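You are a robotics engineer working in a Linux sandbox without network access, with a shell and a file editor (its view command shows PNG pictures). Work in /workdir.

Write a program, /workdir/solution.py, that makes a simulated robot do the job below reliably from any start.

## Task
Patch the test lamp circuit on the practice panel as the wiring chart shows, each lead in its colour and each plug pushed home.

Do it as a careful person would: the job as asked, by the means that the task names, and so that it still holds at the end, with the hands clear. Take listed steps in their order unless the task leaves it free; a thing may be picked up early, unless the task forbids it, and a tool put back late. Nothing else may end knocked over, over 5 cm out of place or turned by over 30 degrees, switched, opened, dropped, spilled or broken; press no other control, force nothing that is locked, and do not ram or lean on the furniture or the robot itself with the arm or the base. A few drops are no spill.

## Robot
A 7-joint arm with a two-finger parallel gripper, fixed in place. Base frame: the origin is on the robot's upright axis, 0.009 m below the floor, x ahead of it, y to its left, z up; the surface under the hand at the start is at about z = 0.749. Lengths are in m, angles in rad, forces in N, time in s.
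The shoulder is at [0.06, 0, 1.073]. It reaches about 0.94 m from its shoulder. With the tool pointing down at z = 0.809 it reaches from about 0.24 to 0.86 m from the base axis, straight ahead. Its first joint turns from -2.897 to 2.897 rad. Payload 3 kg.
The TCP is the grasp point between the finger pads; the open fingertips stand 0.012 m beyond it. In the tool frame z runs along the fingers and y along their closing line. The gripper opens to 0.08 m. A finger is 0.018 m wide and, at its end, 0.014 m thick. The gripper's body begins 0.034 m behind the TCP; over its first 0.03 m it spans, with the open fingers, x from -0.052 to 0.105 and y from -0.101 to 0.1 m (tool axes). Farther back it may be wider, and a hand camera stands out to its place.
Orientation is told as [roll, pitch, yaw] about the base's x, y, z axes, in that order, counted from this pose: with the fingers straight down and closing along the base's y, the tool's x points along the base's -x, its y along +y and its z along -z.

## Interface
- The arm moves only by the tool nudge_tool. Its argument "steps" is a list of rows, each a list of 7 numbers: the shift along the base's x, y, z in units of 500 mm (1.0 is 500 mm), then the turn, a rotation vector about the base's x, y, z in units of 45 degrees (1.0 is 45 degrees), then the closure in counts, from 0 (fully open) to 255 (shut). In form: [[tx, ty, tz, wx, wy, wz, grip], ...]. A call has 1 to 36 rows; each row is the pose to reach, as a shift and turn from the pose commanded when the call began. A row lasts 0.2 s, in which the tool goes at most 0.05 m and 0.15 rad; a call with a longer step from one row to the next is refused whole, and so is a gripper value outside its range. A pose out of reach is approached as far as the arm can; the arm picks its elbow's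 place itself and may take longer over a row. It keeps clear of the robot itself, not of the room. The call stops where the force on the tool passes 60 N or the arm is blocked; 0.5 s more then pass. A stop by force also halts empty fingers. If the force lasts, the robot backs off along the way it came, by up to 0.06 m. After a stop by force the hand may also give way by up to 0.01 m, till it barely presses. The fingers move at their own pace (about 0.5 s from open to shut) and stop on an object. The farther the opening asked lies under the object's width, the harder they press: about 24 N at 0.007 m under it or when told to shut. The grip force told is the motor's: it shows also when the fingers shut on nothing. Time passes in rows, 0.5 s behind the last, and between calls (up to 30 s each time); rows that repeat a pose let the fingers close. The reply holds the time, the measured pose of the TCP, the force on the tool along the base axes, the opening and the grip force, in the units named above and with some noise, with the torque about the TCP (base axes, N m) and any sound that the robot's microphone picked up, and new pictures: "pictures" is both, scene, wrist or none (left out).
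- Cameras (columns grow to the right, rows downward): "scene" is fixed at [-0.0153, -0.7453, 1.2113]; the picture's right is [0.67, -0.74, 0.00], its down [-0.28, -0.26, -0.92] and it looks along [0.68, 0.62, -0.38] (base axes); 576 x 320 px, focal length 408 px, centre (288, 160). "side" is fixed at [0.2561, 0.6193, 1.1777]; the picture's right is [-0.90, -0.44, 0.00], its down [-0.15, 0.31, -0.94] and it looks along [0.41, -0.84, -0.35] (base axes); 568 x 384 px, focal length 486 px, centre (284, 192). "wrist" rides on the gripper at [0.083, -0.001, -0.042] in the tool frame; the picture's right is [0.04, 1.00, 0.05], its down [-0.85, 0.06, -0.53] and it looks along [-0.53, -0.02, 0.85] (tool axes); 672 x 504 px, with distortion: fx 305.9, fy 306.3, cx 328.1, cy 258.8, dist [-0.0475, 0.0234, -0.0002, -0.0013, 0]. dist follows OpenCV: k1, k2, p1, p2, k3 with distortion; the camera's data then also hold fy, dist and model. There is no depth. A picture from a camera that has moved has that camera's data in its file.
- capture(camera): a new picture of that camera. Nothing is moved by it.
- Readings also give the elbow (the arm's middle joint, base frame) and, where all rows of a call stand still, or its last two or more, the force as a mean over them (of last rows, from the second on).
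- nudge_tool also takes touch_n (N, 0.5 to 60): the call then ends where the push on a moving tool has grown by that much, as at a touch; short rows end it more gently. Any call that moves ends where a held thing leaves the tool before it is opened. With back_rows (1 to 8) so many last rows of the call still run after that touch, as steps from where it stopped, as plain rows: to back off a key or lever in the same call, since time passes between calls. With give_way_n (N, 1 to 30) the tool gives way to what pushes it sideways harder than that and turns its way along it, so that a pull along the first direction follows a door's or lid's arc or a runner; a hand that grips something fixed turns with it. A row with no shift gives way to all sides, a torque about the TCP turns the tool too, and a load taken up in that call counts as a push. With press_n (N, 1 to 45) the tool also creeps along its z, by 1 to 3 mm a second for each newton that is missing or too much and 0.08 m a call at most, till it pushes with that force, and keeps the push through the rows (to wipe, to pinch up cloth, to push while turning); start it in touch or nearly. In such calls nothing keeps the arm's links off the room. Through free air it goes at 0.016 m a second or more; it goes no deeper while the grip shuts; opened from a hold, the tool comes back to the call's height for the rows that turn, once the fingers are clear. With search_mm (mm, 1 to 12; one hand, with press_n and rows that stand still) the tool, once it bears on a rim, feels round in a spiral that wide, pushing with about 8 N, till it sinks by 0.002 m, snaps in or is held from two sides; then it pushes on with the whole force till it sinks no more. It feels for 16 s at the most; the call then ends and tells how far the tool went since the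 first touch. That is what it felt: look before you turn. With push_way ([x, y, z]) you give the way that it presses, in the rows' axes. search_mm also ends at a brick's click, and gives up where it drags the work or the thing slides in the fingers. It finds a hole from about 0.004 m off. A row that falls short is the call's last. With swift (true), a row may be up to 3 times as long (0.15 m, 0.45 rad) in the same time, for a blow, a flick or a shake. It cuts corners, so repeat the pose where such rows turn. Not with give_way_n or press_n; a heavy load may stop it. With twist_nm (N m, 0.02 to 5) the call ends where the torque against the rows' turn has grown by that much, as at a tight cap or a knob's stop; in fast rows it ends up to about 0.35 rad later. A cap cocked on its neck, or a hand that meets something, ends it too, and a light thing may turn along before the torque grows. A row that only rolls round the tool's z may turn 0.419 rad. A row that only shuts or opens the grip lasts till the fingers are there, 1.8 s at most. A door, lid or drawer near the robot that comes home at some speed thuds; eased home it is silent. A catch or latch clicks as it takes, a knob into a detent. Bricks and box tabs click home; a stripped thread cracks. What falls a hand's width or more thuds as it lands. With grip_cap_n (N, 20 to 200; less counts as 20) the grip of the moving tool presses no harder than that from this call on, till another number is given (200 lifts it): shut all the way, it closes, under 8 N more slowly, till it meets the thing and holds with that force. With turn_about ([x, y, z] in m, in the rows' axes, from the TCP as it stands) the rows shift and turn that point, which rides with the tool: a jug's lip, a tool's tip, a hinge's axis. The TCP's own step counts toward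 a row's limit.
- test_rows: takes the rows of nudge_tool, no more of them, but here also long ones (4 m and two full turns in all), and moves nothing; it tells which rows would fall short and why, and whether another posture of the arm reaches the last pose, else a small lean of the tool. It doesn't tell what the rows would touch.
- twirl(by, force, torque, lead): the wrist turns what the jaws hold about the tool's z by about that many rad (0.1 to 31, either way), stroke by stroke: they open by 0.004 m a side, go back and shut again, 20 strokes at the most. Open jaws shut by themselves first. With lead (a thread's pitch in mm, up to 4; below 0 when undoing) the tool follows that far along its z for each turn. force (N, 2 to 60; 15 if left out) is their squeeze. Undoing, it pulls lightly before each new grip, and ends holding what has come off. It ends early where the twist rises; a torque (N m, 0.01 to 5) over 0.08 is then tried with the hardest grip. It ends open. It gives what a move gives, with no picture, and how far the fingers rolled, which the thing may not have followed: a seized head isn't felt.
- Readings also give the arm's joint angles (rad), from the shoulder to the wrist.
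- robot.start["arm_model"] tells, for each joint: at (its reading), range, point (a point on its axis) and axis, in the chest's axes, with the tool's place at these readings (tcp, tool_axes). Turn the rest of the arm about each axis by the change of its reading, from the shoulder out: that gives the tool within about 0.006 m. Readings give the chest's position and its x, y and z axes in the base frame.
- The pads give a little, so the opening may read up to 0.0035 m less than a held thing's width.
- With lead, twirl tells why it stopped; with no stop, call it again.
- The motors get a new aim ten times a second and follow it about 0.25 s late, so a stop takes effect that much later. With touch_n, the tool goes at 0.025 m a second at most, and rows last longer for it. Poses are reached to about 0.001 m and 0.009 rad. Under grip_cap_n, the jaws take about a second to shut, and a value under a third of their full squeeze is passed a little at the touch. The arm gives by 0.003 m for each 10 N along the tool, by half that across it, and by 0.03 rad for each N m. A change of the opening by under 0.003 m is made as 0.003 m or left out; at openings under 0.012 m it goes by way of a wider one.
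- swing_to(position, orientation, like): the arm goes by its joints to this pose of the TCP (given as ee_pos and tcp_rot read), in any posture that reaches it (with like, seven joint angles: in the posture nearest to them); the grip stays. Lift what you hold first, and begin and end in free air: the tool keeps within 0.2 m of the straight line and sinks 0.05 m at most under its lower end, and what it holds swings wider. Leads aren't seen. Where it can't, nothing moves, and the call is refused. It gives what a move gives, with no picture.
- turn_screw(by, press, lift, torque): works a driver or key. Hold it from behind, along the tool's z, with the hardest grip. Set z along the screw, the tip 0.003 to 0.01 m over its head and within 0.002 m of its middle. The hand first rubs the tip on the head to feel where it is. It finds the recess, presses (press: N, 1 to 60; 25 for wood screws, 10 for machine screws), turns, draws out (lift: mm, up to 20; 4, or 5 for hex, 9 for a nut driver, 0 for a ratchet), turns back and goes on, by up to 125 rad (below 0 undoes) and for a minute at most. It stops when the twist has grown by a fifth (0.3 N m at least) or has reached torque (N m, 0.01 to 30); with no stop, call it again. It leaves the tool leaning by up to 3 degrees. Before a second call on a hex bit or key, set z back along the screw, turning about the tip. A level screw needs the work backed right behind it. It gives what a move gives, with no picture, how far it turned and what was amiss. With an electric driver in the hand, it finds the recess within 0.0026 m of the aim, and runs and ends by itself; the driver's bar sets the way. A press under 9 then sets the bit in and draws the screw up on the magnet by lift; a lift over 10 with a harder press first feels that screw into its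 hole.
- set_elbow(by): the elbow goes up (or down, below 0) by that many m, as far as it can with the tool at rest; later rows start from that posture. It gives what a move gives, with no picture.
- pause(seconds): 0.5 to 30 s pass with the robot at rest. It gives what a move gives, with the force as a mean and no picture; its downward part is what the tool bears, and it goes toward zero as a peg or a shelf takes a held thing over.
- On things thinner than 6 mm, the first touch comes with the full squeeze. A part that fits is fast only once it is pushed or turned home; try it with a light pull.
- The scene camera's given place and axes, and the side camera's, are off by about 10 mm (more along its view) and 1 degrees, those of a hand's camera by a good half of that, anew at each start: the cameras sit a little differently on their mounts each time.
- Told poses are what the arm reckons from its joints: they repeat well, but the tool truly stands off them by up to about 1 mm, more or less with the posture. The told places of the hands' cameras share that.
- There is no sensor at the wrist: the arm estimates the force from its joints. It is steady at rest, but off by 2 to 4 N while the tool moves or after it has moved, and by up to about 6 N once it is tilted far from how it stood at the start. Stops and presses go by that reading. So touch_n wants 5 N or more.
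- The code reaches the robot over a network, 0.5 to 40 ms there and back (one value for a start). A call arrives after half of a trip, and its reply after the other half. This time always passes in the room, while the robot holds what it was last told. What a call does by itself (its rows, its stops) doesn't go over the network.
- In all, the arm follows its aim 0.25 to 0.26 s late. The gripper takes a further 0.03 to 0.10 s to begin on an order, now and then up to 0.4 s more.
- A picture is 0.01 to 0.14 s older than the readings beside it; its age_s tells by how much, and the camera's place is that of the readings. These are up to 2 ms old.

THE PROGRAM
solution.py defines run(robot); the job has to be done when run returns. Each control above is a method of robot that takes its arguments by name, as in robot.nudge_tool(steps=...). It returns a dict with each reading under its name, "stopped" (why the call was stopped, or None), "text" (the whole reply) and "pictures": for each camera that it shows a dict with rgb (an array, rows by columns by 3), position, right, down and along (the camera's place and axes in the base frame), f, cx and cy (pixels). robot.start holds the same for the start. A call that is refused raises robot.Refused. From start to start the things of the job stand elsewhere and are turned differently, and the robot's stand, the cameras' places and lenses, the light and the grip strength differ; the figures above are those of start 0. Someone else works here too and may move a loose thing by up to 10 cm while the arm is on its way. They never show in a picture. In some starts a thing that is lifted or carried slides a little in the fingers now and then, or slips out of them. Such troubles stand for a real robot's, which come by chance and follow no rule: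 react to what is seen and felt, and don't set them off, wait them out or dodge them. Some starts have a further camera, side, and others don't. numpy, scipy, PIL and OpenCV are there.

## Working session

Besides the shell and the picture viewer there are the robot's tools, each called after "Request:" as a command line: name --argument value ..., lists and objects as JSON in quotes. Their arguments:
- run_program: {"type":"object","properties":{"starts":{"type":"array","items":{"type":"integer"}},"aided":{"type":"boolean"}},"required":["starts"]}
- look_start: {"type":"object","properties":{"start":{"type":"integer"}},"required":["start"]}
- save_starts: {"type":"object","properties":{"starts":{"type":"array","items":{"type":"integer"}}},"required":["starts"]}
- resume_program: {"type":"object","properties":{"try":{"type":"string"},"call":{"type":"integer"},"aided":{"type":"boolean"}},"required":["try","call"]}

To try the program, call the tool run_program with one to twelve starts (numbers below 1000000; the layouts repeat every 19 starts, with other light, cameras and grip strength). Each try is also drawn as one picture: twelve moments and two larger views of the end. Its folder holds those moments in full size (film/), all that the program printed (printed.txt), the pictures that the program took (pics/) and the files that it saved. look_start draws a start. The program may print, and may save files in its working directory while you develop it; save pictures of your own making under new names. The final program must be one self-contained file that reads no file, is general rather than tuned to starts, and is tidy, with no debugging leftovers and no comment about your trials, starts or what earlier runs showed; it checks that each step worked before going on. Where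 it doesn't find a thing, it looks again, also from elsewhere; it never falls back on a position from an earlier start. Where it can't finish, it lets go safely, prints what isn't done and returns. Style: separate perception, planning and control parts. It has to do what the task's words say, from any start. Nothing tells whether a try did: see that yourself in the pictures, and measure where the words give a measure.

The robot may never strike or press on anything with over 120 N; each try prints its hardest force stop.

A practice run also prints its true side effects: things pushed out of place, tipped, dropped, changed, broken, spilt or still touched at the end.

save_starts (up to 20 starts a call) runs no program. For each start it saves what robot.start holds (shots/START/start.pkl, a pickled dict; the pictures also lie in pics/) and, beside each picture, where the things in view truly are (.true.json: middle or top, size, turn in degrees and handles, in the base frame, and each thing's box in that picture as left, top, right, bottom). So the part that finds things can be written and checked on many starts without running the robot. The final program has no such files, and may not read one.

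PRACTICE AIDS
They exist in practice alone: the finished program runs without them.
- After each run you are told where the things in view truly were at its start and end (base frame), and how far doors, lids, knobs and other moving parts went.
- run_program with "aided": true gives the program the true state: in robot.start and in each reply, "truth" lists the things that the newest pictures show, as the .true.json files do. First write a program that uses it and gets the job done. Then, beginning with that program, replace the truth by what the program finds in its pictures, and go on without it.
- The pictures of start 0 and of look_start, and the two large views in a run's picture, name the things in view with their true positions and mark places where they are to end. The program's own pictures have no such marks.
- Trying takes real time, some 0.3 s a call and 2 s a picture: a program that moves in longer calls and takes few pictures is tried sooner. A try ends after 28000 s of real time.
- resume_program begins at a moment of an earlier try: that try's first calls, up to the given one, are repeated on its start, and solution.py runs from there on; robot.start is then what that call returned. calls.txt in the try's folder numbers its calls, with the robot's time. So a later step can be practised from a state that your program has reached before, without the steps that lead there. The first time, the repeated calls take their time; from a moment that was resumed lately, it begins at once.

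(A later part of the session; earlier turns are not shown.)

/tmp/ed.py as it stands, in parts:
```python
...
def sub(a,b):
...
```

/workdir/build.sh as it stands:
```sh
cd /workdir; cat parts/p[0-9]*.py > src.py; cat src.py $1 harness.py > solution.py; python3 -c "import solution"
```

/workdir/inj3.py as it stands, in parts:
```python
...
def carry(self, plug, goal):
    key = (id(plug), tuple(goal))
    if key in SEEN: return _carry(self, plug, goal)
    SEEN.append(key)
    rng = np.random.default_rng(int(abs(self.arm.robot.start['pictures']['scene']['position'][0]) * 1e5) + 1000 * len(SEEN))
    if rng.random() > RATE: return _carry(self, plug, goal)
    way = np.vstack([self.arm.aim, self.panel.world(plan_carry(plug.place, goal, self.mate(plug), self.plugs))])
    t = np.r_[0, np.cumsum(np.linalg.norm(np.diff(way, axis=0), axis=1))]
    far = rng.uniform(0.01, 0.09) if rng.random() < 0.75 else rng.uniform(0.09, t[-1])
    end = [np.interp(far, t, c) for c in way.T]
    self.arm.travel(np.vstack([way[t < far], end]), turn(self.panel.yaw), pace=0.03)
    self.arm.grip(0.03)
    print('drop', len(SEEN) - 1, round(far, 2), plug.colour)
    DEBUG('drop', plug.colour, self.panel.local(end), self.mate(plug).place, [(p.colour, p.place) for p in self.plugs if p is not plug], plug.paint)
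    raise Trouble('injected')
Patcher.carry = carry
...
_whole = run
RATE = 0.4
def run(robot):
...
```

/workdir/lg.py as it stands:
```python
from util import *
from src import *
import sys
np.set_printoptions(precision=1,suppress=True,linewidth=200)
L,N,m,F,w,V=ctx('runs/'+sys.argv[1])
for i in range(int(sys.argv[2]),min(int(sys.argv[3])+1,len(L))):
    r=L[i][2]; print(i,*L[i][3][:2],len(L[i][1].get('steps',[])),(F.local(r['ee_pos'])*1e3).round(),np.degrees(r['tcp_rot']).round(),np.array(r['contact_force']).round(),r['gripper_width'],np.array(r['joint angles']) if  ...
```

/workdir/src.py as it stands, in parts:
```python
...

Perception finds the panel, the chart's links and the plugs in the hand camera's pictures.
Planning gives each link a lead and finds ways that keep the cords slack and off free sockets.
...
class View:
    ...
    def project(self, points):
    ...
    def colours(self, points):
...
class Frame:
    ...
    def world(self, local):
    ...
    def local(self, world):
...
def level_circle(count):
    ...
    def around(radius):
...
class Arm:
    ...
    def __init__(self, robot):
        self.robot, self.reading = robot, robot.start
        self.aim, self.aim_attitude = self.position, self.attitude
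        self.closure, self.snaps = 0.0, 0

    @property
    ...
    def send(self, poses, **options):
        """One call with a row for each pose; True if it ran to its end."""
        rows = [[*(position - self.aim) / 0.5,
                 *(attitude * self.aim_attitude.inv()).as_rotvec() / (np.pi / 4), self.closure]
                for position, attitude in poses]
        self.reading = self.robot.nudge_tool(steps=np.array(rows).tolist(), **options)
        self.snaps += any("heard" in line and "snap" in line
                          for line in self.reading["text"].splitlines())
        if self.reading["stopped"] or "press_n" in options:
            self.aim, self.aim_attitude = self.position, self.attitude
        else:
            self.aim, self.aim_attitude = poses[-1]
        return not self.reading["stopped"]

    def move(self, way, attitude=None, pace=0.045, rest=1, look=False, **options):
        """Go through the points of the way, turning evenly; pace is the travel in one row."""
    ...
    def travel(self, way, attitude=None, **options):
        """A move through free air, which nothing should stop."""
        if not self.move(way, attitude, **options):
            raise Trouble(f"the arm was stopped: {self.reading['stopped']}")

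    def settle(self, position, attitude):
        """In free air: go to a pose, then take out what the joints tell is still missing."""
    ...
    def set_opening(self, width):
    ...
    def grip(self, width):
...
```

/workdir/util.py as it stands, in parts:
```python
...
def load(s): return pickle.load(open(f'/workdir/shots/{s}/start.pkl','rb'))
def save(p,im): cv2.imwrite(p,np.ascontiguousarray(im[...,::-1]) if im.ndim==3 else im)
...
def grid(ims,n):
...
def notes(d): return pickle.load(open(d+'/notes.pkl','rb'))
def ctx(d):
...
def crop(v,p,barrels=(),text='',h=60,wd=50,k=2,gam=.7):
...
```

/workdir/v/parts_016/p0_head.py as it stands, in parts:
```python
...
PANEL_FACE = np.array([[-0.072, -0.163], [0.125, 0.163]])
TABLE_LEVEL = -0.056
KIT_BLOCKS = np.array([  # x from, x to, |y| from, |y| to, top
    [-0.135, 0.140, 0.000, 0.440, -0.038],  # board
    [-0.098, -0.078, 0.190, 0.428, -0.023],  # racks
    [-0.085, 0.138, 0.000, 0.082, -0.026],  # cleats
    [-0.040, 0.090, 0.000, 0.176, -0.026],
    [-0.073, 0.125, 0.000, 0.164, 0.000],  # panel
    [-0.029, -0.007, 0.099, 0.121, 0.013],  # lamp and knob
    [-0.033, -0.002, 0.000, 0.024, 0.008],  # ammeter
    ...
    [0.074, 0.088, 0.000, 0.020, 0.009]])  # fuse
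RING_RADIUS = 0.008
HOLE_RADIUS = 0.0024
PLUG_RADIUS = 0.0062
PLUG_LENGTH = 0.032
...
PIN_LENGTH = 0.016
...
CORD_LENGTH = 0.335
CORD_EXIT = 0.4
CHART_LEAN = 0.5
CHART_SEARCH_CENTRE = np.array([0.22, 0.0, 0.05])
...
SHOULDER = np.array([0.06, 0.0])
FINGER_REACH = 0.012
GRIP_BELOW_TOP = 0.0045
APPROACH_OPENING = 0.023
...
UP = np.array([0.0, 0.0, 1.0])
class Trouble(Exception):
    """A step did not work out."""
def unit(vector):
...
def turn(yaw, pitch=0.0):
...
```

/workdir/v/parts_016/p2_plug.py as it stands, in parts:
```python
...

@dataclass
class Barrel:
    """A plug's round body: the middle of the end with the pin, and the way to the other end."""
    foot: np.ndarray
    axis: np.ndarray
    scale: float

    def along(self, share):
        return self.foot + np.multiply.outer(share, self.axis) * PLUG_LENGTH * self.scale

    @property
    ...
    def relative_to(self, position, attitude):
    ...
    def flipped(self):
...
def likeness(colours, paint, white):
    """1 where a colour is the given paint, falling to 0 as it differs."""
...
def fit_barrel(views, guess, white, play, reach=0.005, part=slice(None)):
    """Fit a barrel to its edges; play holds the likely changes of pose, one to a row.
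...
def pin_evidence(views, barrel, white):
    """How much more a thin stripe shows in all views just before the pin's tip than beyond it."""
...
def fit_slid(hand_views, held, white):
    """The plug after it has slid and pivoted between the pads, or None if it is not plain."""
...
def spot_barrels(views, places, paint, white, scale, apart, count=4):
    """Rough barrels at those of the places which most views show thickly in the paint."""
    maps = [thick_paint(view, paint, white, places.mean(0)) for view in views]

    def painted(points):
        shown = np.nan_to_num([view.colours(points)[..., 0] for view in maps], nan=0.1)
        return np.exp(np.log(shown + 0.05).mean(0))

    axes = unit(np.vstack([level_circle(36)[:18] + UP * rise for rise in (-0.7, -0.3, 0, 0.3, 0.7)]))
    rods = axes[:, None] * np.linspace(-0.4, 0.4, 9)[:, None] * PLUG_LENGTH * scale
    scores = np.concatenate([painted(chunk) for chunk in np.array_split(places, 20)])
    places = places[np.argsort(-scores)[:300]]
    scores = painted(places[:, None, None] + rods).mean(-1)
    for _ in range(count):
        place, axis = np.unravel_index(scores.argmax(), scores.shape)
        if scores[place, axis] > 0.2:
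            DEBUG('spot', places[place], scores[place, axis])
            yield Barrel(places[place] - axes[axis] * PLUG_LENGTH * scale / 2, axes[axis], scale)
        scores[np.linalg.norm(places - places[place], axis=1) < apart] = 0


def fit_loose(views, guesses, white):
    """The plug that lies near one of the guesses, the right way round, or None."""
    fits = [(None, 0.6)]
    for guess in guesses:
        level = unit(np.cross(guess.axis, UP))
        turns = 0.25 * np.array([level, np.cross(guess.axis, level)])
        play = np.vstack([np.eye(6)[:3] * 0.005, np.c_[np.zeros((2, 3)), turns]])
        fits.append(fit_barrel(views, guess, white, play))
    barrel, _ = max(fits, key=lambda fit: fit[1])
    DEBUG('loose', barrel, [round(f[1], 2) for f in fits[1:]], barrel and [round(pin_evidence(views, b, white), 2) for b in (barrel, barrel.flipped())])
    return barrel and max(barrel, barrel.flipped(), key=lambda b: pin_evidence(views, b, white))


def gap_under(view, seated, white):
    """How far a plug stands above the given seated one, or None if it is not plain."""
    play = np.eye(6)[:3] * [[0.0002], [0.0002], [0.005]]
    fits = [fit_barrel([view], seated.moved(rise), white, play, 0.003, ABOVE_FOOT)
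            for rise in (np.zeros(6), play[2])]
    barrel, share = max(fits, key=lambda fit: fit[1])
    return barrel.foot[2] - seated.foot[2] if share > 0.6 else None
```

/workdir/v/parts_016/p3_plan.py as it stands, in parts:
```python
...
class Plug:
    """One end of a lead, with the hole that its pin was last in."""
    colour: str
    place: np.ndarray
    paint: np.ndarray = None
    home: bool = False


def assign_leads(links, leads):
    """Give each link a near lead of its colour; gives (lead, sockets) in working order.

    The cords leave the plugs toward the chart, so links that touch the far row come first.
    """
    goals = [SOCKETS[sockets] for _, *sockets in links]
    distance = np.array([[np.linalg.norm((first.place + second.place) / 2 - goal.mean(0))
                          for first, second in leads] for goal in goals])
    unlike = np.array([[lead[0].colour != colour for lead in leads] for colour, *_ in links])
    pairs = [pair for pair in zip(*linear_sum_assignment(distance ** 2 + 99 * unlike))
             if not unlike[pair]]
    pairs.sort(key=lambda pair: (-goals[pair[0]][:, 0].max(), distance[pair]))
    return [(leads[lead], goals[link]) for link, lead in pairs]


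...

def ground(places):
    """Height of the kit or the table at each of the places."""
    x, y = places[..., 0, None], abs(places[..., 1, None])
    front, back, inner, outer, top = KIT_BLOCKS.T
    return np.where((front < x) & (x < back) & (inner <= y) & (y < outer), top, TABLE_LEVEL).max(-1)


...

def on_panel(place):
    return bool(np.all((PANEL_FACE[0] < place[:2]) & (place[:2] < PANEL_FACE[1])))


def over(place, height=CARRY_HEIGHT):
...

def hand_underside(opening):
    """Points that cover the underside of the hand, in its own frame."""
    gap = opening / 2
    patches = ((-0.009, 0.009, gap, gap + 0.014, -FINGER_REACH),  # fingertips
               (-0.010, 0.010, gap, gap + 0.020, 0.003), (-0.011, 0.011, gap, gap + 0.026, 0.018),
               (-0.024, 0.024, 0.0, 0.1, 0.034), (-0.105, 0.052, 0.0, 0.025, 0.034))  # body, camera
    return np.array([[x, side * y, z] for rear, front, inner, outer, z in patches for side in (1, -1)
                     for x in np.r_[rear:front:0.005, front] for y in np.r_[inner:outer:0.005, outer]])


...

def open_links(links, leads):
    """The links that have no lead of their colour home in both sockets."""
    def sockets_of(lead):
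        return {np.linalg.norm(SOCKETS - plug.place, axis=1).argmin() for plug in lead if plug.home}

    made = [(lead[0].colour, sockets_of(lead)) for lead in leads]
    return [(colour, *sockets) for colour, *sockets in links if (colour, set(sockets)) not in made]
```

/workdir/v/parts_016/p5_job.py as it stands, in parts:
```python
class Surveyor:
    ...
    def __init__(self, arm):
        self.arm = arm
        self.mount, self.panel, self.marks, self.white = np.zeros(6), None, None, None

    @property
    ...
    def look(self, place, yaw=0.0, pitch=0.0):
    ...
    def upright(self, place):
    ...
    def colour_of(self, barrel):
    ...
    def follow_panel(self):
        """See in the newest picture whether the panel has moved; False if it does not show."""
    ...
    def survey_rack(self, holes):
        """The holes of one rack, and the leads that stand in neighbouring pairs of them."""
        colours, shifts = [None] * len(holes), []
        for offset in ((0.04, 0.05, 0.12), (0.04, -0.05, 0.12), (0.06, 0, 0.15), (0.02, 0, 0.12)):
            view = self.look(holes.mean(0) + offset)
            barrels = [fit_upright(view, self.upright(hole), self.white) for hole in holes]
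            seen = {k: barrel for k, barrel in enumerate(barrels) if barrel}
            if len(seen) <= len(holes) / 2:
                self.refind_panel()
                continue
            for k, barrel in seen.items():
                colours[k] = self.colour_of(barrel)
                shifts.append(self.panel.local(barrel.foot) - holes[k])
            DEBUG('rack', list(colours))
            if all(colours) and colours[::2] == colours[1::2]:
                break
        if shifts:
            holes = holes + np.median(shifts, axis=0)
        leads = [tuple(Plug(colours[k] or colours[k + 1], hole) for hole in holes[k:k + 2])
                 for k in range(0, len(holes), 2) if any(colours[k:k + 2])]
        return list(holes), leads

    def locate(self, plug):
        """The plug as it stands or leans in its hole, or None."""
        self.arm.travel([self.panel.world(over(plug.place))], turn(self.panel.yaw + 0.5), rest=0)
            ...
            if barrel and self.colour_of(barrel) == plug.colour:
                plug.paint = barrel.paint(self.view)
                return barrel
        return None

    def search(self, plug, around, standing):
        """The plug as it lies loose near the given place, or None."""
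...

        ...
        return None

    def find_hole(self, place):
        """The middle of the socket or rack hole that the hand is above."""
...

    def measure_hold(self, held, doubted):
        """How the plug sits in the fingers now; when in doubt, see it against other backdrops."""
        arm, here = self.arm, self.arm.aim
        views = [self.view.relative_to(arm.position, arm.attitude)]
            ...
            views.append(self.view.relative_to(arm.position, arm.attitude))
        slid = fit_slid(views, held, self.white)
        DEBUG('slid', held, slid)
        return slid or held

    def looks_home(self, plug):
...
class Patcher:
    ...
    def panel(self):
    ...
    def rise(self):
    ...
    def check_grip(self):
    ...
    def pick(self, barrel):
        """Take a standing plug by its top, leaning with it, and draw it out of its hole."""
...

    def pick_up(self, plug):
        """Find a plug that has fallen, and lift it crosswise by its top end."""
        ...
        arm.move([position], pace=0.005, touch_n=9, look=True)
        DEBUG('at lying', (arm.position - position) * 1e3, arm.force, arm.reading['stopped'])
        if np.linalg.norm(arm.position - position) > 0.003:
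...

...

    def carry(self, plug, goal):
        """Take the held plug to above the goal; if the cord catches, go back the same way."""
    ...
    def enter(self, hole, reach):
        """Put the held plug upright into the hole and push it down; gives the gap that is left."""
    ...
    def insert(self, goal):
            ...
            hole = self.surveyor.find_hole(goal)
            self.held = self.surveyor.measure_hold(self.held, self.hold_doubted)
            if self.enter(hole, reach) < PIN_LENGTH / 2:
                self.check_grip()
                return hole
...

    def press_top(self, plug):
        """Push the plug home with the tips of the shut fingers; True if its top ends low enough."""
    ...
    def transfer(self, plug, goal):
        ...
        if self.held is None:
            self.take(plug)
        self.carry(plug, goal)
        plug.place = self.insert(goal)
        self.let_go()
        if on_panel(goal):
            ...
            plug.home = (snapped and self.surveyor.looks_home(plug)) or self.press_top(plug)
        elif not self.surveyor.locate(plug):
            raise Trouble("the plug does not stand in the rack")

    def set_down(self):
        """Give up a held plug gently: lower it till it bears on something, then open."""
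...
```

View /workdir/v/a.png

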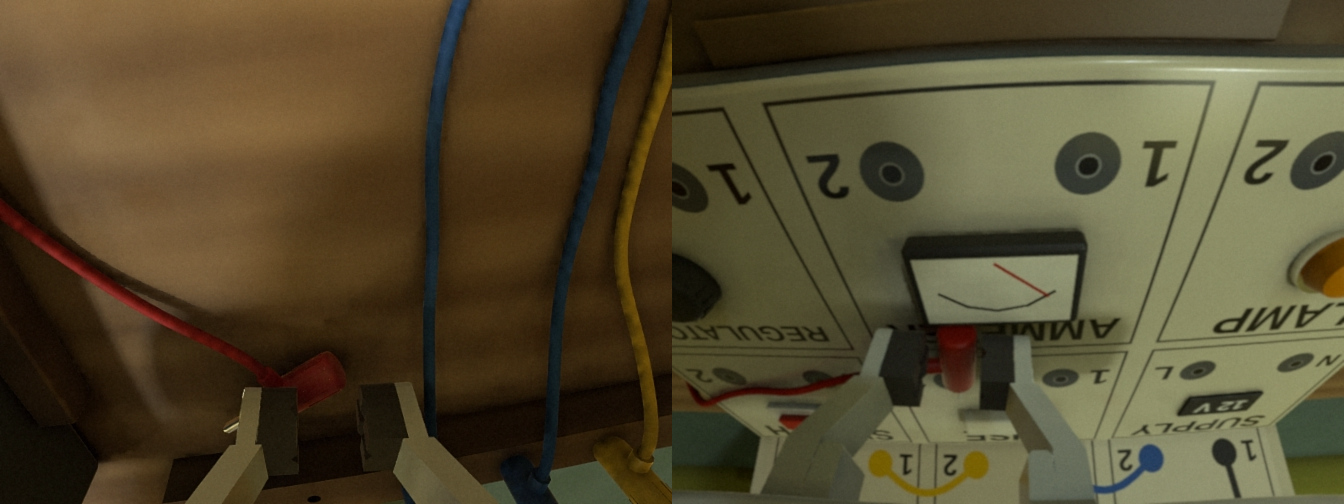

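```bash
cd /workdir && python3 lg.py 016_start40 54 70 && python3 - <<'EOF'
from util import *
from src import *
L,N,m,F,w,V=ctx('runs/016_start40')
ims=[]
for i in range(55,70):
    if L[i][2]['pictures']:
        im=(255*(V(i).rgb[250:504,240:440]/255)**.7).astype(np.uint8); cv2.putText(im,str(i),(2,14),0,.5,(255,255,255)); ims.append(im)
save('v/a.png',grid(ims,6))
EOF
```

```text
54 settle pick_up 4 [ -44. -243.   -3.] [-0. 26. 87.] [ 0. -1. -2.] 0.0255  
55 pick_up take 7 [ -44. -244.  -22.] [-0. 26. 87.] [ 1. -1.  0.] 0.0255  
56 grip pick_up 1 [ -44. -244.  -22.] [-0. 26. 87.] [ 1. -1.  0.] 0.0109  
57 rise pick_up 7 [ -44. -244.   92.] [-0. 26. 87.] [ 0. -1. -2.] 0.0109  
58 set_upright take 5 [   0. -211.  111.] [ 0. 40. 91.] [ 0.  0. -1.] 0.0109  
59 set_upright take 8 [  -0. -211.   11.] [ 0. 40. 91.] [ 1. -1. -1.] 0.0109  
60 set_upright take 7 [   0. -199.   11.] [ 0. 40. 91.] [ 0. -4. -1.] 0.0109  
61 set_upright take 7 [   0. -191.   27.] [ 0. 40. 91.] [ 1. -1. -1.] 0.0109  
62 set_upright take 7 [   0. -178.   39.] [ 0. 40. 91.] [ 1. -1. -1.] 0.0109  
63 set_upright take 7 [   0. -161.   44.] [ 0. 40. 91.] [ 1. -0. -1.] 0.0109  
64 set_upright take 7 [   0. -162.   46.] [ 0. 20. 91.] [-0. -0. -1.] 0.0109  
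65 set_upright take 6 [  -0. -166.   46.] [ 0.  0. 91.] [ 2. -0. -0.] 0.0109  
66 rise set_upright 5 [  -0. -166.   93.] [ 0.  0. 91.] [ 0.  0. -1.] 0.0109  
67 carry carry 15 [ 48. -85.  93.] [0. 0. 1.] [ 1.  0. -1.] 0.0109  
68 measure_hold insert 4 [ 12. -85.  93.] [0. 0. 1.] [1. 0. 0.] 0.0109  
69 measure_hold insert 4 [ 48. -85.  77.] [0. 0. 1.] [-1. -0. -1.] 0.0109  
70 settle enter 4 [ 47. -85.  58.] [0. 0. 1.] [ 1. -0. -1.] 0.0109  
```

View /workdir/v/a.png

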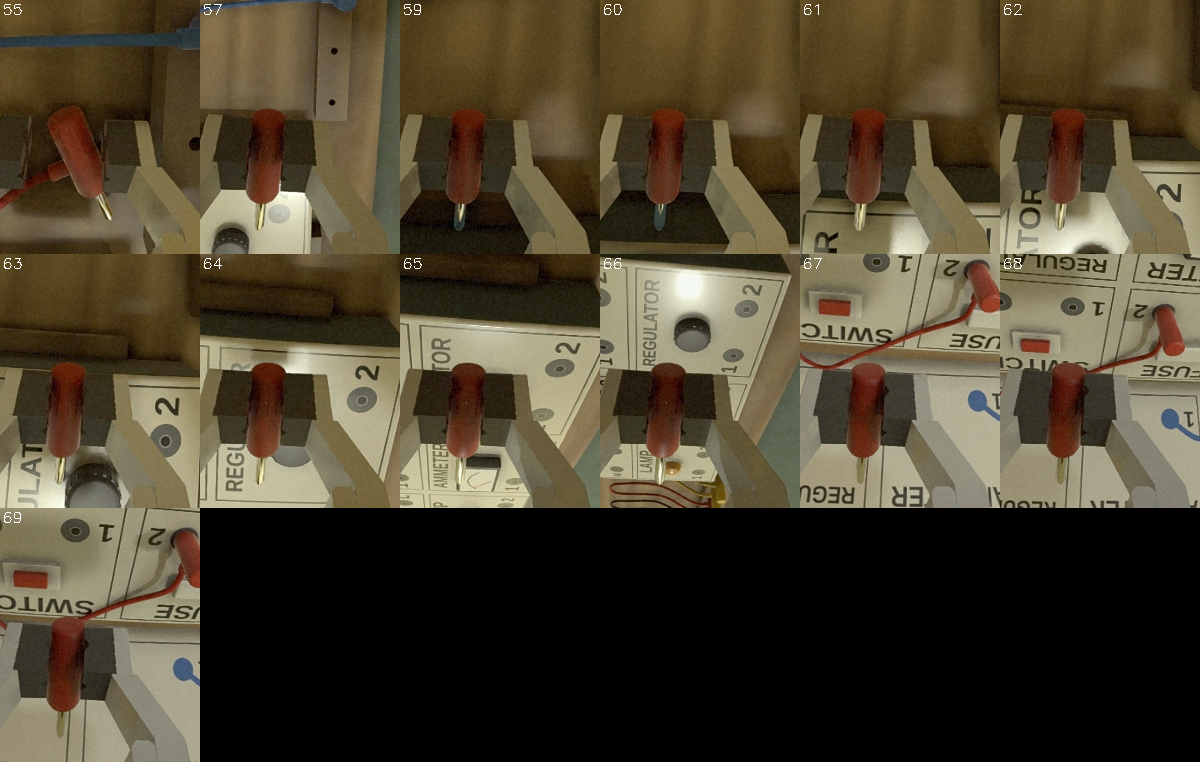

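```bash
cd /workdir && python3 - <<'EOF'
import pickle,glob,numpy as np
G=[];T=[]
for d in sorted(glob.glob('runs/01[035]_*/notes.pkl')):
    N=pickle.load(open(d,'rb'))
    for a,b in zip(N,N[1:]):
        if a[1]=='push' and a[2] in(24,33,42) and (b[1] not in('push','top') or b[2]==22): G.append((a[4][2],a[3][2],a[5]))
        if a[1]=='top': T.append((round(a[2],1),a[3]))
G=np.array(G); print(len(G),np.sort(G[:,0])[:12].round(1),np.sort(G[:,1])[:12].round(1),G[G[:,2]==0].round(1)); print(T)
EOF
cat t29.py; cat drops.py | head -30
```

```text
376 [-6.4 -5.5 -5.3 -5.2 -4.4 -4.  -3.2 -3.1 -3.  -2.6 -2.5 -2.5] [ 0.5  1.3  2.9  3.1 15.  15.  15.1 15.2 15.3 15.3 15.4 15.4] [[ 4.7 41.5  0. ]
 [ 2.9 37.3  0. ]
 [ 5.1 39.4  0. ]
 [ 9.1 39.5  0. ]
 [ 8.1 36.9  0. ]
 [ 3.8 38.6  0. ]
 [ 4.5 37.4  0. ]
 [13.2 40.9  0. ]
 [ 8.4 40.8  0. ]
 [13.  39.6  0. ]
 [ 4.8 40.3  0. ]
 [12.3 37.8  0. ]
 [11.2 37.9  0. ]
 [12.6 41.3  0. ]
 [12.9 42.5  0. ]
 [12.8 43.2  0. ]
 [12.6 40.9  0. ]
 [12.9 40.3  0. ]
 [ 7.2 42.3  0. ]
 [12.5 40.2  0. ]
 [11.7 42.4  0. ]
 [11.8 40.6  0. ]
 [12.7 42.4  0. ]
 [12.5 41.6  0. ]
 [12.8 40.4  0. ]
 [10.2 42.2  0. ]
 [10.  41.3  0. ]
 [ 9.4 40.8  0. ]
 [ 9.9 39.5  0. ]
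 [ 4.3 41.5  0. ]
 [ 4.4 42.9  0. ]]
[(np.float64(1.1), True), (np.float64(1.1), False), (np.float64(0.6), True), (np.float64(0.6), False), (np.float64(0.4), False), (np.float64(0.2), False), (np.float64(-0.2), True), (np.float64(-0.3), False), (np.float64(-8.1), False), (np.float64(0.7), True), (np.float64(0.4), True), (np.float64(0.4), True), (np.float64(0.7), True), (np.float64(0.9), True)]
from util import *
from src import *
import src,time
np.set_printoptions(precision=2,suppress=True,linewidth=200)
D=[]; src.DEBUG=lambda *a:D.append(a)
ims=[]
for s in range(25,35):
    L,N,m,F,w,V=ctx(f'runs/012_start{s}'); n=[n for n in N if n[1]=='drop'][0]; lo=[n for n in N if n[1]=='locate'][-1]
    paint=Barrel(*lo[2]).paint(V(lo[0])); views=[V(len(L)-k) for k in (3,2,1)]; st=np.array([p for c,p in n[5]])
    t=time.time(); P=resting_places((n[3]+n[4])/2,.2,st); D.clear()
    fits=[fit_loose(views,g,w) for g in spot_barrels(views,F.world(P),paint,w,F.scale)]
    k=int(np.argmax([f[1] for f in fits])); b=fits[k][0]; way=[d for d in D if d[0]=='way'][k]; c=np.array(way[2])
    print(s,n[2],round(time.time()-t,1),np.array([d[2] for d in D if d[0]=='spot']),np.array([f[1] for f in fits]),F.local(b.along(.5))*1e3,np.array(way[1]),c.max(1),(c[0]-c[1]).mean().round(2))
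    im=crop(views[0],b.along(.5),[b],str(s),h=40,wd=40,k=3); cc=views[0].project(b.along(.5)).astype(int); cv2.circle(im,tuple(((views[0].project(b.tip)-cc+40.5)*3).astype(int).tolist()),4,(255,0,255),1); ims.append(im)
save('v/a.png',grid(ims,5))
from util import *
from src import *
np.set_printoptions(precision=3,suppress=True,linewidth=200)
ims=[]
for s in range(25,35):
    L,N,m,F,w,V=ctx(f'runs/012_start{s}'); n=[n for n in N if n[1]=='drop'][0]
    t=[(F.local(x['centre']),x['tilt']) for x in L[-3][2]['truth'] if x['name']==n[2]+' patch plug']
    t=[x for x in t if min(np.linalg.norm(x[0][:2]-p[:2]) for c,p in n[5])>.006]
    print(s,n[2],n[3],n[4],t,[l for l in L[n[0]][2]['text'].splitlines() if 'heard' in l])
    im=(255*(V(len(L)-3).rgb[40:420]/255)**.7).astype(np.uint8); cv2.putText(im,f'{s} {n[2]}',(2,14),0,.55,(255,255,255)); ims.append(cv2.resize(im,None,fx=.75,fy=.75,interpolation=cv2.INTER_AREA))
print([x for x in L[-3][2]['truth'] if 'blue patch plug' in x['name']])
save('v/b.png',grid(ims,4))
```

```bash
cd /workdir && cat > e1.py <<'EOF'
from ed import sub
import re
def between(path,a,b,new):
    s=open(path).read(); i=s.index(a); j=s.index(b,i); open(path,'w').write(s[:i]+new+s[j:])

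sub("CORD_EXIT = 0.4\n","")
between('parts/p0_head.py',"    [-0.029, -0.007, 0.099","RING_RADIUS",
"""    [-0.031, -0.005, 0.097, 0.123, 0.014],  # lamp and knob
    [-0.035, 0.001, 0.000, 0.026, 0.009],  # ammeter
    [0.069, 0.093, 0.092, 0.128, 0.010],  # switch
    [0.072, 0.090, 0.000, 0.022, 0.010],  # fuse
    [0.170, 0.400, 0.000, 0.300, 0.200]])  # chart
""")
sub("FINGER_REACH = 0.012\n","YAW_RANGE = np.array([-1.25, 2.3])\nMOST_LEAN = 0.7\nFINGER_REACH = 0.012\n")

# perception
sub('''    axes = unit(np.vstack([level_circle(36)[:18] + UP * rise for rise in (-0.7, -0.3, 0, 0.3, 0.7)]))
''','''    slopes = np.array([-0.7, -0.3, 0.0, 0.3, 0.7])[:, None, None]
    axes = unit(level_circle(36)[:18] + UP * slopes).reshape(-1, 3)
''')
between('parts/p2_plug.py',"def fit_loose(","def gap_under",'''def fit_loose(views, guesses, places, paint, white):
    """The plug that lies near one of the guesses and at one of the places, or None."""
    best, best_share = None, 0.6
    for guess in guesses:
        clear = [view for view in views if likeness(guess.paint(view), paint, white) > 0.5]
        if len(clear) < 2:
            continue
        level = unit(np.cross(guess.axis, UP))
        turns = 0.25 * np.array([level, np.cross(guess.axis, level)])
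        play = np.vstack([np.eye(6)[:3] * 0.005, np.c_[np.zeros((2, 3)), turns]])
        barrel, share = fit_barrel(clear, guess, white, play)
        DEBUG('loose', barrel, share, [pin_evidence(clear, b, white) for b in (barrel, barrel.flipped())], len(clear))
        if share > best_share and np.linalg.norm(places - barrel.along(0.5), axis=1).min() < 0.004:
            best = max(barrel, barrel.flipped(), key=lambda way: pin_evidence(clear, way, white))
            best_share = share
    return best


''')

# planning
sub("    paint: np.ndarray = None\n","")
sub('''def assign_leads(''','''@dataclass
class Grasp:
    """How to take a lying plug (in the base frame), and whether it can then be set upright."""
    position: np.ndarray
    attitude: Rotation
    opening: float
    rightable: bool


def assign_leads(''')
between('parts/p3_plan.py',"def ground(","def on_panel","")
between('parts/p3_plan.py',"def hand_underside(","def open_links",'''def ground(places, standing):
    """Height of the table, the kit or a standing plug at each of the places."""
    x, y = places[:, :1], abs(places[:, 1:2])
    front, back, inner, outer, top = KIT_BLOCKS.T
    kit = np.where((front < x) & (x < back) & (inner <= y) & (y < outer), top, TABLE_LEVEL).max(1)
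    distance, nearest = cKDTree(standing[:, :2]).query(places[:, :2])
    return np.where(distance < 1.5 * PLUG_RADIUS, standing[nearest, 2] + PLUG_LENGTH + 0.002, kit)


def resting_places(around, reach, standing):
    """Places near the given one where a fallen plug's middle may be."""
    steps = np.arange(-reach, reach, 0.003)
    spots = np.array([[around[0] + x, around[1] + y, 0.0] for x in steps for y in steps])
    free = cKDTree(standing[:, :2]).query(spots[:, :2])[0] > 1.8 * PLUG_RADIUS
    spots = spots[free & (spots[:, 0] < PANEL_FACE[1, 0])]
    spots[:, 2] = ground(spots, standing) + PLUG_RADIUS
    return np.vstack([spots + UP * lift for lift in (0.0, 0.005, 0.01, 0.015)])


def hand_underside(opening):
    """Points that cover the underside of the fingers, body and camera, in the hand's frame."""
    gap = opening / 2
    patches = ((-0.010, 0.010, gap, gap + 0.014, -FINGER_REACH),
               (-0.011, 0.011, gap, gap + 0.020, 0.003), (-0.012, 0.012, gap, gap + 0.026, 0.018),
               (-0.026, 0.026, 0.0, 0.1, 0.034), (-0.105, 0.052, 0.0, 0.025, 0.034))
    return np.array([[x, side * y, z] for rear, front, inner, outer, z in patches
                     for x in np.r_[rear:front:0.005, front]
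                     for y in np.r_[inner:outer:0.005, outer] for side in (1, -1)])


def plan_grasp(panel, barrel, standing):
    """The best grasp by an end of a lying plug, clear of its cord; None if it is hemmed in.

    Only a plug that is held by its top, the pin away from the camera, can be set upright.
    """
    heading = np.arctan2(-barrel.axis[1], -barrel.axis[0]) - panel.yaw
    options = []
    for share, flip, skew, lean, sink in itertools.product(
            (0.88, 0.0), (0.0, np.pi), np.linspace(-0.45, 0.45, 7), np.linspace(-0.45, 0.45, 7),
            (0.008, 0.005, 0.0035)):
        yaw = (heading + flip + skew + np.pi) % (2 * np.pi) - np.pi
        if not YAW_RANGE[0] < yaw < YAW_RANGE[1]:
            continue
        attitude, opening = turn(panel.yaw + yaw, lean), 0.019 + 0.017 * abs(skew)
        back = attitude.apply(UP)
        position = barrel.along(share) + back * (FINGER_REACH - sink + 0.009 * abs(np.tan(lean)))
        points = panel.local(position + attitude.apply(hand_underside(opening)))
        if np.all(points[:, 2] > ground(points, standing)):
            rightable = share > 0.5 and not flip and barrel.axis @ back > -0.1
            cost = abs(skew) + abs(lean) + 0.1 * abs(yaw) - 60 * sink - 0.3 * share - rightable
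            options.append((cost, Grasp(position, attitude, opening, rightable)))
            DEBUG('option', cost, share, flip, yaw, skew, lean, sink, rightable)
    return min(options, key=lambda option: option[0])[1] if options else None


def plan_righting(panel, held, side):
    """Tool poses that swing a plug held crosswise into line, its pin against the panel's side.

    Gives the poses, the first of them short of the panel, and how the plug is held afterwards.
    """
    pivot, yaw = held.along(0.8), panel.yaw + np.clip(-side * np.pi / 2, *YAW_RANGE)
    lever = np.linalg.norm(held.tip - pivot)
    run_up = [(held.pitch, gap, 0.009) for gap in (0.012, 0.008, 0.005, 0.003)]
    swing = [(held.pitch * (1 - t), 0.001, 0.009 + min(0.02 * t, 0.004))
             for t in np.linspace(0, 1, 25)]
    poses = []
    for pitch, gap, depth in run_up + swing:
        attitude = turn(yaw, min(-pitch, MOST_LEAN))
        tip = panel.world([0.0, side * (PANEL_FACE[1, 1] + gap), -depth])
        poses.append((tip + attitude.apply(lever * turn(0.0, pitch).apply(UP) - pivot), attitude))
    return poses, Barrel(pivot - UP * np.linalg.norm(held.foot - pivot), UP, held.scale)


''')

# arm
sub('''        self.closure, self.snaps = 0.0, 0
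''','''        self.closure, self.snaps, self.hindrance = 0.0, 0, None
''')
sub('''        if self.reading["stopped"] or "press_n" in options:
''','''        fell_short = "out of reach" in self.reading["text"]
        self.hindrance = "out of reach" if fell_short else self.reading["stopped"]
        if self.hindrance or "press_n" in options:
''')
sub('''        return not self.reading["stopped"]
''','''        return not self.hindrance
''')
sub("{self.reading['stopped']}\")","{self.hindrance}\")")

# surveyor
sub('''        self.mount, self.panel, self.marks, self.white = np.zeros(6), None, None, None
''','''        self.mount, self.panel, self.marks = np.zeros(6), None, None
        self.white, self.paints = None, {}
''')
sub('''                colours[k] = self.colour_of(barrel)
''','''                colours[k] = self.colour_of(barrel)
                self.paints[colours[k]] = barrel.paint(view)
''')
sub("                plug.paint = barrel.paint(self.view)\n","                self.paints[plug.colour] = barrel.paint(self.view)\n")
between('parts/p5_job.py',"    def search(","    def find_hole",'''    def search(self, colour, lookouts, standing):
        """A plug of this colour that lies loose near one of the lookouts, or None."""
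        paint, scale = self.paints[colour], self.panel.scale
        self.arm.set_opening(0.08)
        for _, y, _ in lookouts:
            wide = [self.look((0.01, y + shift, 0.15), 0.0, 0.25) for shift in (0.06, 0.0, -0.06)]
            places = self.panel.world(resting_places((0.0, y), 0.2, standing))
            for spot in spot_barrels(wide, places, paint, self.white, scale, apart=0.03):
                middle = self.panel.local(spot.along(0.5))
                close = [self.look(middle + UP * 0.09, yaw) for yaw in np.linspace(-1.2, 1.4, 5)]
                DEBUG('close', spot, paint, standing)
                near = self.panel.world(resting_places(middle, 0.025, standing))
                guesses = spot_barrels(close, near, paint, self.white, scale, apart=0.005)
                barrel = fit_loose(close, guesses, near, paint, self.white)
                if barrel:
                    return barrel
        return None

''')
sub('''        """How the plug sits in the fingers now; when in doubt, see it against other backdrops."""
''','''        """How the plug sits in the fingers, or None; in doubt, see it against other backdrops."""
''')
sub('''        slid = fit_slid(views, held, self.white)
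        DEBUG('slid', held, slid)
        return slid or held
''','''        DEBUG('slid', held, fit_slid(views, held, self.white))
        return fit_slid(views, held, self.white)
''')

# patcher
between('parts/p5_job.py',"    def pick_up(","    def carry(",'''    def pick_up(self, barrel, grasp):
        """Lift a lying plug crosswise."""
        arm = self.arm
        arm.set_opening(grasp.opening)
        arm.settle(grasp.position + UP * 0.08, grasp.attitude)
        arm.move([grasp.position], pace=0.005, touch_n=9, look=True)
        DEBUG('at lying', (arm.position - grasp.position) * 1e3, arm.force, arm.reading['stopped'])
        if np.linalg.norm(arm.position - grasp.position) > 0.003:
            raise Trouble("the fingers met something on the way to the plug")
        arm.grip(0.0)
        self.check_grip()
        lying = barrel.relative_to(arm.position, arm.attitude)
        from_top = Barrel(lying.along(1.0) * [1, 0, 1], -unit(lying.axis * [1, 0, 1]), barrel.scale)
        self.held = from_top.flipped()
        self.rise()
        arm.travel([arm.aim], turn(self.panel.yaw + YAW_RANGE.mean()))
        self.check_grip()

    def set_upright(self, side):
        """Swing a plug that is held crosswise into line with the fingers; True if it is seen so."""
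        arm = self.arm
        poses, righted = plan_righting(self.panel, self.held, side)
        position, attitude = poses[0]
        arm.travel([self.panel.world(over(self.panel.local(position)))], attitude, pace=0.02)
        arm.travel([position], pace=0.005, touch_n=12, look=True)
        arm.send(poses + poses[-1:] * 2, touch_n=20, pictures="wrist")
        DEBUG('swing', arm.force, arm.hindrance)
        self.rise()
        self.surveyor.look(over((0.0, side * 0.07)))
        self.surveyor.follow_panel()
        seen = self.surveyor.measure_hold(righted, doubted=True)
        self.held = seen or self.held
        return seen is not None

    def lay_out(self, side):
        """Lay the held plug amid the panel's sockets, turned so that it can be taken by its top."""
        yaw = YAW_RANGE[1] if self.held.pitch > 0 else YAW_RANGE.mean()
        above = self.panel.world(over((0.012, side * 0.055)))
        self.arm.travel([above], turn(self.panel.yaw + yaw), pace=0.02)
        self.set_down()

    def recover(self, plug):
        """Get a plug that has fallen, or has turned crosswise in the fingers, upright in hand."""
        mate = self.mate(plug)
        standing = np.array([other.place for other in self.plugs if other is not plug])
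        lookouts = [(plug.place + mate.place) / 2, plug.place, mate.place / 2]
        side = np.sign(mate.place[1])
        for _ in range(3):
            if self.held:
                self.lay_out(side)
                lookouts = [self.panel.local(self.arm.aim)]
            barrel = self.surveyor.search(plug.colour, lookouts, standing)
            if barrel is None:
                raise Trouble("the plug was not found")
            grasp = plan_grasp(self.panel, barrel, standing)
            DEBUG('lying', barrel, grasp is not None)
            if grasp is None:
                raise Trouble("there is no room for the fingers where the plug lies")
            self.pick_up(barrel, grasp)
            if grasp.rightable and self.set_upright(side):
                return
        raise Trouble("the plug could not be set upright")

    def take(self, plug):
        """Take the plug from its hole; if it has fallen by the rack, its mate goes in its stead."""
        mate, barrel = self.mate(plug), self.surveyor.locate(plug)
        if barrel is None and not (on_panel(plug.place) or on_panel(mate.place)):
            plug.place, mate.place = mate.place, plug.place
            barrel = self.surveyor.locate(plug)
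        if barrel:
            self.pick(barrel)
        else:
            self.recover(plug)

''')
sub('''            self.held = self.surveyor.measure_hold(self.held, self.hold_doubted)
            if self.enter(hole, reach) < PIN_LENGTH / 2:
''','''            self.held = self.surveyor.measure_hold(self.held, self.hold_doubted) or self.held
            if abs(self.held.pitch) > MOST_LEAN:
                raise Trouble("the plug has turned crosswise in the fingers")
            snaps = self.arm.snaps
            if abs(self.enter(hole, reach)) < PIN_LENGTH / 2 or self.arm.snaps > snaps:
''')
sub('''            self.take(plug)
        self.carry''','''            self.take(plug)
        elif abs(self.held.pitch) > MOST_LEAN:
            self.recover(plug)
        self.carry''')
sub('''        elif not self.surveyor.locate(plug):
            raise Trouble("the plug does not stand in the rack")''','''        if not (plug.home or self.surveyor.locate(plug)):
            raise Trouble("the plug does not stand in its hole")''')
sub("tries=3","tries=4")
EOF
PYTHONPATH=. python3 e1.py && sh release.sh && cp v/solution_014.py solution.py
cat > rec.py <<'EOF'
from util import *
from src import *
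import sys
np.set_printoptions(precision=0,suppress=True,linewidth=200)
ims=[];ims2=[]
def hand(V,i,d):
    im=(255*(V(i).rgb[250:484,230:450]/255)**.7).astype(np.uint8); cv2.putText(im,f'{d[9:]}:{i}',(2,14),0,.5,(0,0,0),3); cv2.putText(im,f'{d[9:]}:{i}',(2,14),0,.5,(255,255,255)); return im
for d in sys.argv[1:]:
    L,N,m,F,w,V=ctx('runs/'+d); B=turn(F.yaw).inv(); print(d); opts=[]; lo=[]; nclose=0; out=[]
    P=lambda i,*a: out.append((i,' '.join(map(str,a))))
    for n in N:
        if n[1]=='drop': P(n[0],'DROP',n[2],n[3]*1e3)
        if n[1]=='close': lo=[]; nclose+=1
        if n[1]=='loose': lo.append((n[3],n[4]))
        if n[1]=='option': opts.append(n[2:])
        if n[1]=='lying':
            b=Barrel(*n[2]); k=max(lo); P(n[0],' lying',F.local(b.along(.5))*1e3,B.apply(b.axis)*10,f'n{nclose} sh{k[0]:.2f} pin{max(k[1]):.1f}/{min(k[1]):.1f}','G',*([f'{x:.2g}' for x in np.round(min(opts)[1:],4)] if opts else '-')); opts=[]; nclose=0
            v=V(n[0]-2); im=crop(v,b.along(.5),[b],f'{d[9:]}:{n[0]}',h=55,wd=55,k=2); cc=np.clip(v.project(b.along(.5)).astype(int),-50,[720,550])
            cv2.circle(im,tuple(((v.project(b.tip)-cc+55.5)*2).astype(int).tolist()),4,(255,0,255),1); ims.append(im)
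        if n[1]=='at lying' and np.linalg.norm(n[2])>2: P(n[0],'  at',n[2],n[3])
        if n[1]=='swing' and n[3]: P(n[0],'  swing',n[3][:20])
        if n[1]=='slid': P(n[0],'  slid',*([round(np.degrees(Barrel(*n[3]).pitch)),(Barrel(*n[3]).tip-Barrel(*n[2]).tip)*1e3] if n[3] else [None]))
        if n[1]=='felt': P(n[0],'  felt',n[2])
        if n[1]=='top': P(n[0],'  top',round(n[2],1),n[3])
    for i,l in enumerate(L):
        if 'limit' in str(l[2].get('stopped')) and 'press_top' not in l[3]: P(i,'  STOP',l[3][:2],F.local(l[2]['ee_pos'])*1e3,np.degrees(l[2]['tcp_rot']))
    for l in open(f'runs/{d}/printed.txt'):
        if l[0]=='[' and 'drop' not in l and 'injected' not in l: P(int(l[1:l.index(']')]),'  !',l.split(': ',1)[-1].strip()[:70])
    for i,t in sorted(out,key=lambda o:o[0]): print(f'{i:4}',t)
if ims: save('v/a.png',grid(ims[:45],9))
EOF
sed -i 's/RATE = 0.4/RATE = 0.25/' inj3.py && sh build.sh inj3.py && python3 - <<'EOF'
from util import *
from src import *
import src,time
np.set_printoptions(precision=2,suppress=True,linewidth=200)
D=[]; src.DEBUG=lambda *a:D.append(a)
for s in range(35,43):
    L,N,m,F,w,V=ctx(f'runs/016_start{s}')
    for k,n in enumerate(N):
        if n[1]=='close': c=n
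        if n[1]=='lying':
            g=Barrel(*c[2]); paint,st=c[3],c[4]; mid=F.local(g.along(.5)); close=[V(c[0]-j) for j in range(5)]
            t=time.time(); near=F.world(resting_places(mid,.025,st)); D.clear()
            b=fit_loose(close,spot_barrels(close,near,paint,w,F.scale,apart=.005),near,paint,w)
            if b is None: print(s,n[0],None); continue
            dist=np.linalg.norm(st[:,:2]-mid[:2],axis=1); st2=st[dist>dist.min()] if abs(mid[1])>.17 else st
            t1=time.time(); G=plan_grasp(F,b,st2); o=[d[1:] for d in D if d[0]=='option']
            print(s,n[0],F.local(b.along(.5))*1e3,len(o),np.array(min(o)) if o else None,round(t1-t,1),round(time.time()-t1,1))
EOF
```

```text
1273 solution.py
35 68 None
36 95 [ -79.21 -239.72   -6.99] 305 [-1.55  0.88  0.    1.98 -0.   -0.    0.01  1.  ] 2.3 0.5
37 33 [ 20.72 -16.65   6.23] 106 [-0.29  0.    0.   -0.12 -0.   -0.    0.01  0.  ] 2.4 0.3
37 52 [ 20.61 -16.63   6.49] 108 [-0.29  0.    0.   -0.12 -0.   -0.    0.01  0.  ] 2.2 0.3
38 34 [ -31.13 -141.33    6.62] 96 [-0.25  0.    3.14  0.47 -0.   -0.    0.01  0.  ] 0.9 0.3
39 99 [ -34.28 -305.3   -33.56] 53 [-1.44  0.88  0.   -0.38 -0.   -0.    0.    1.  ] 1.9 0.3
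39 196 None
39 212 [-60.42 281.84 -28.31] 0 None 1.8 0.5
40 50 [ -48.64 -239.21  -33.8 ] 33 [-1.28  0.88  0.    1.95 -0.   -0.    0.    1.  ] 1.9 0.4
41 58 [ -38.08 -249.36  -33.88] 70 [-1.13  0.88  0.    1.91 -0.15 -0.    0.    1.  ] 2.3 0.5
42 52 [ -30.   -180.48  -20.85] 0 None 2.6 0.5
42 68 [ -30.15 -180.5   -21.13] 2 [ 0.81  0.    0.   -1.22 -0.45  0.45  0.    0.  ] 2.4 0.5
```

```bash
cd /workdir && sed -i 's/plan_carry(plug.place, goal/plan_carry(self.panel.local(self.arm.aim), goal/; s/, plug.paint)/)/' inj3.py && sh build.sh inj3.py && grep -n "paint" inj3.py
```

```text
(no output)
```

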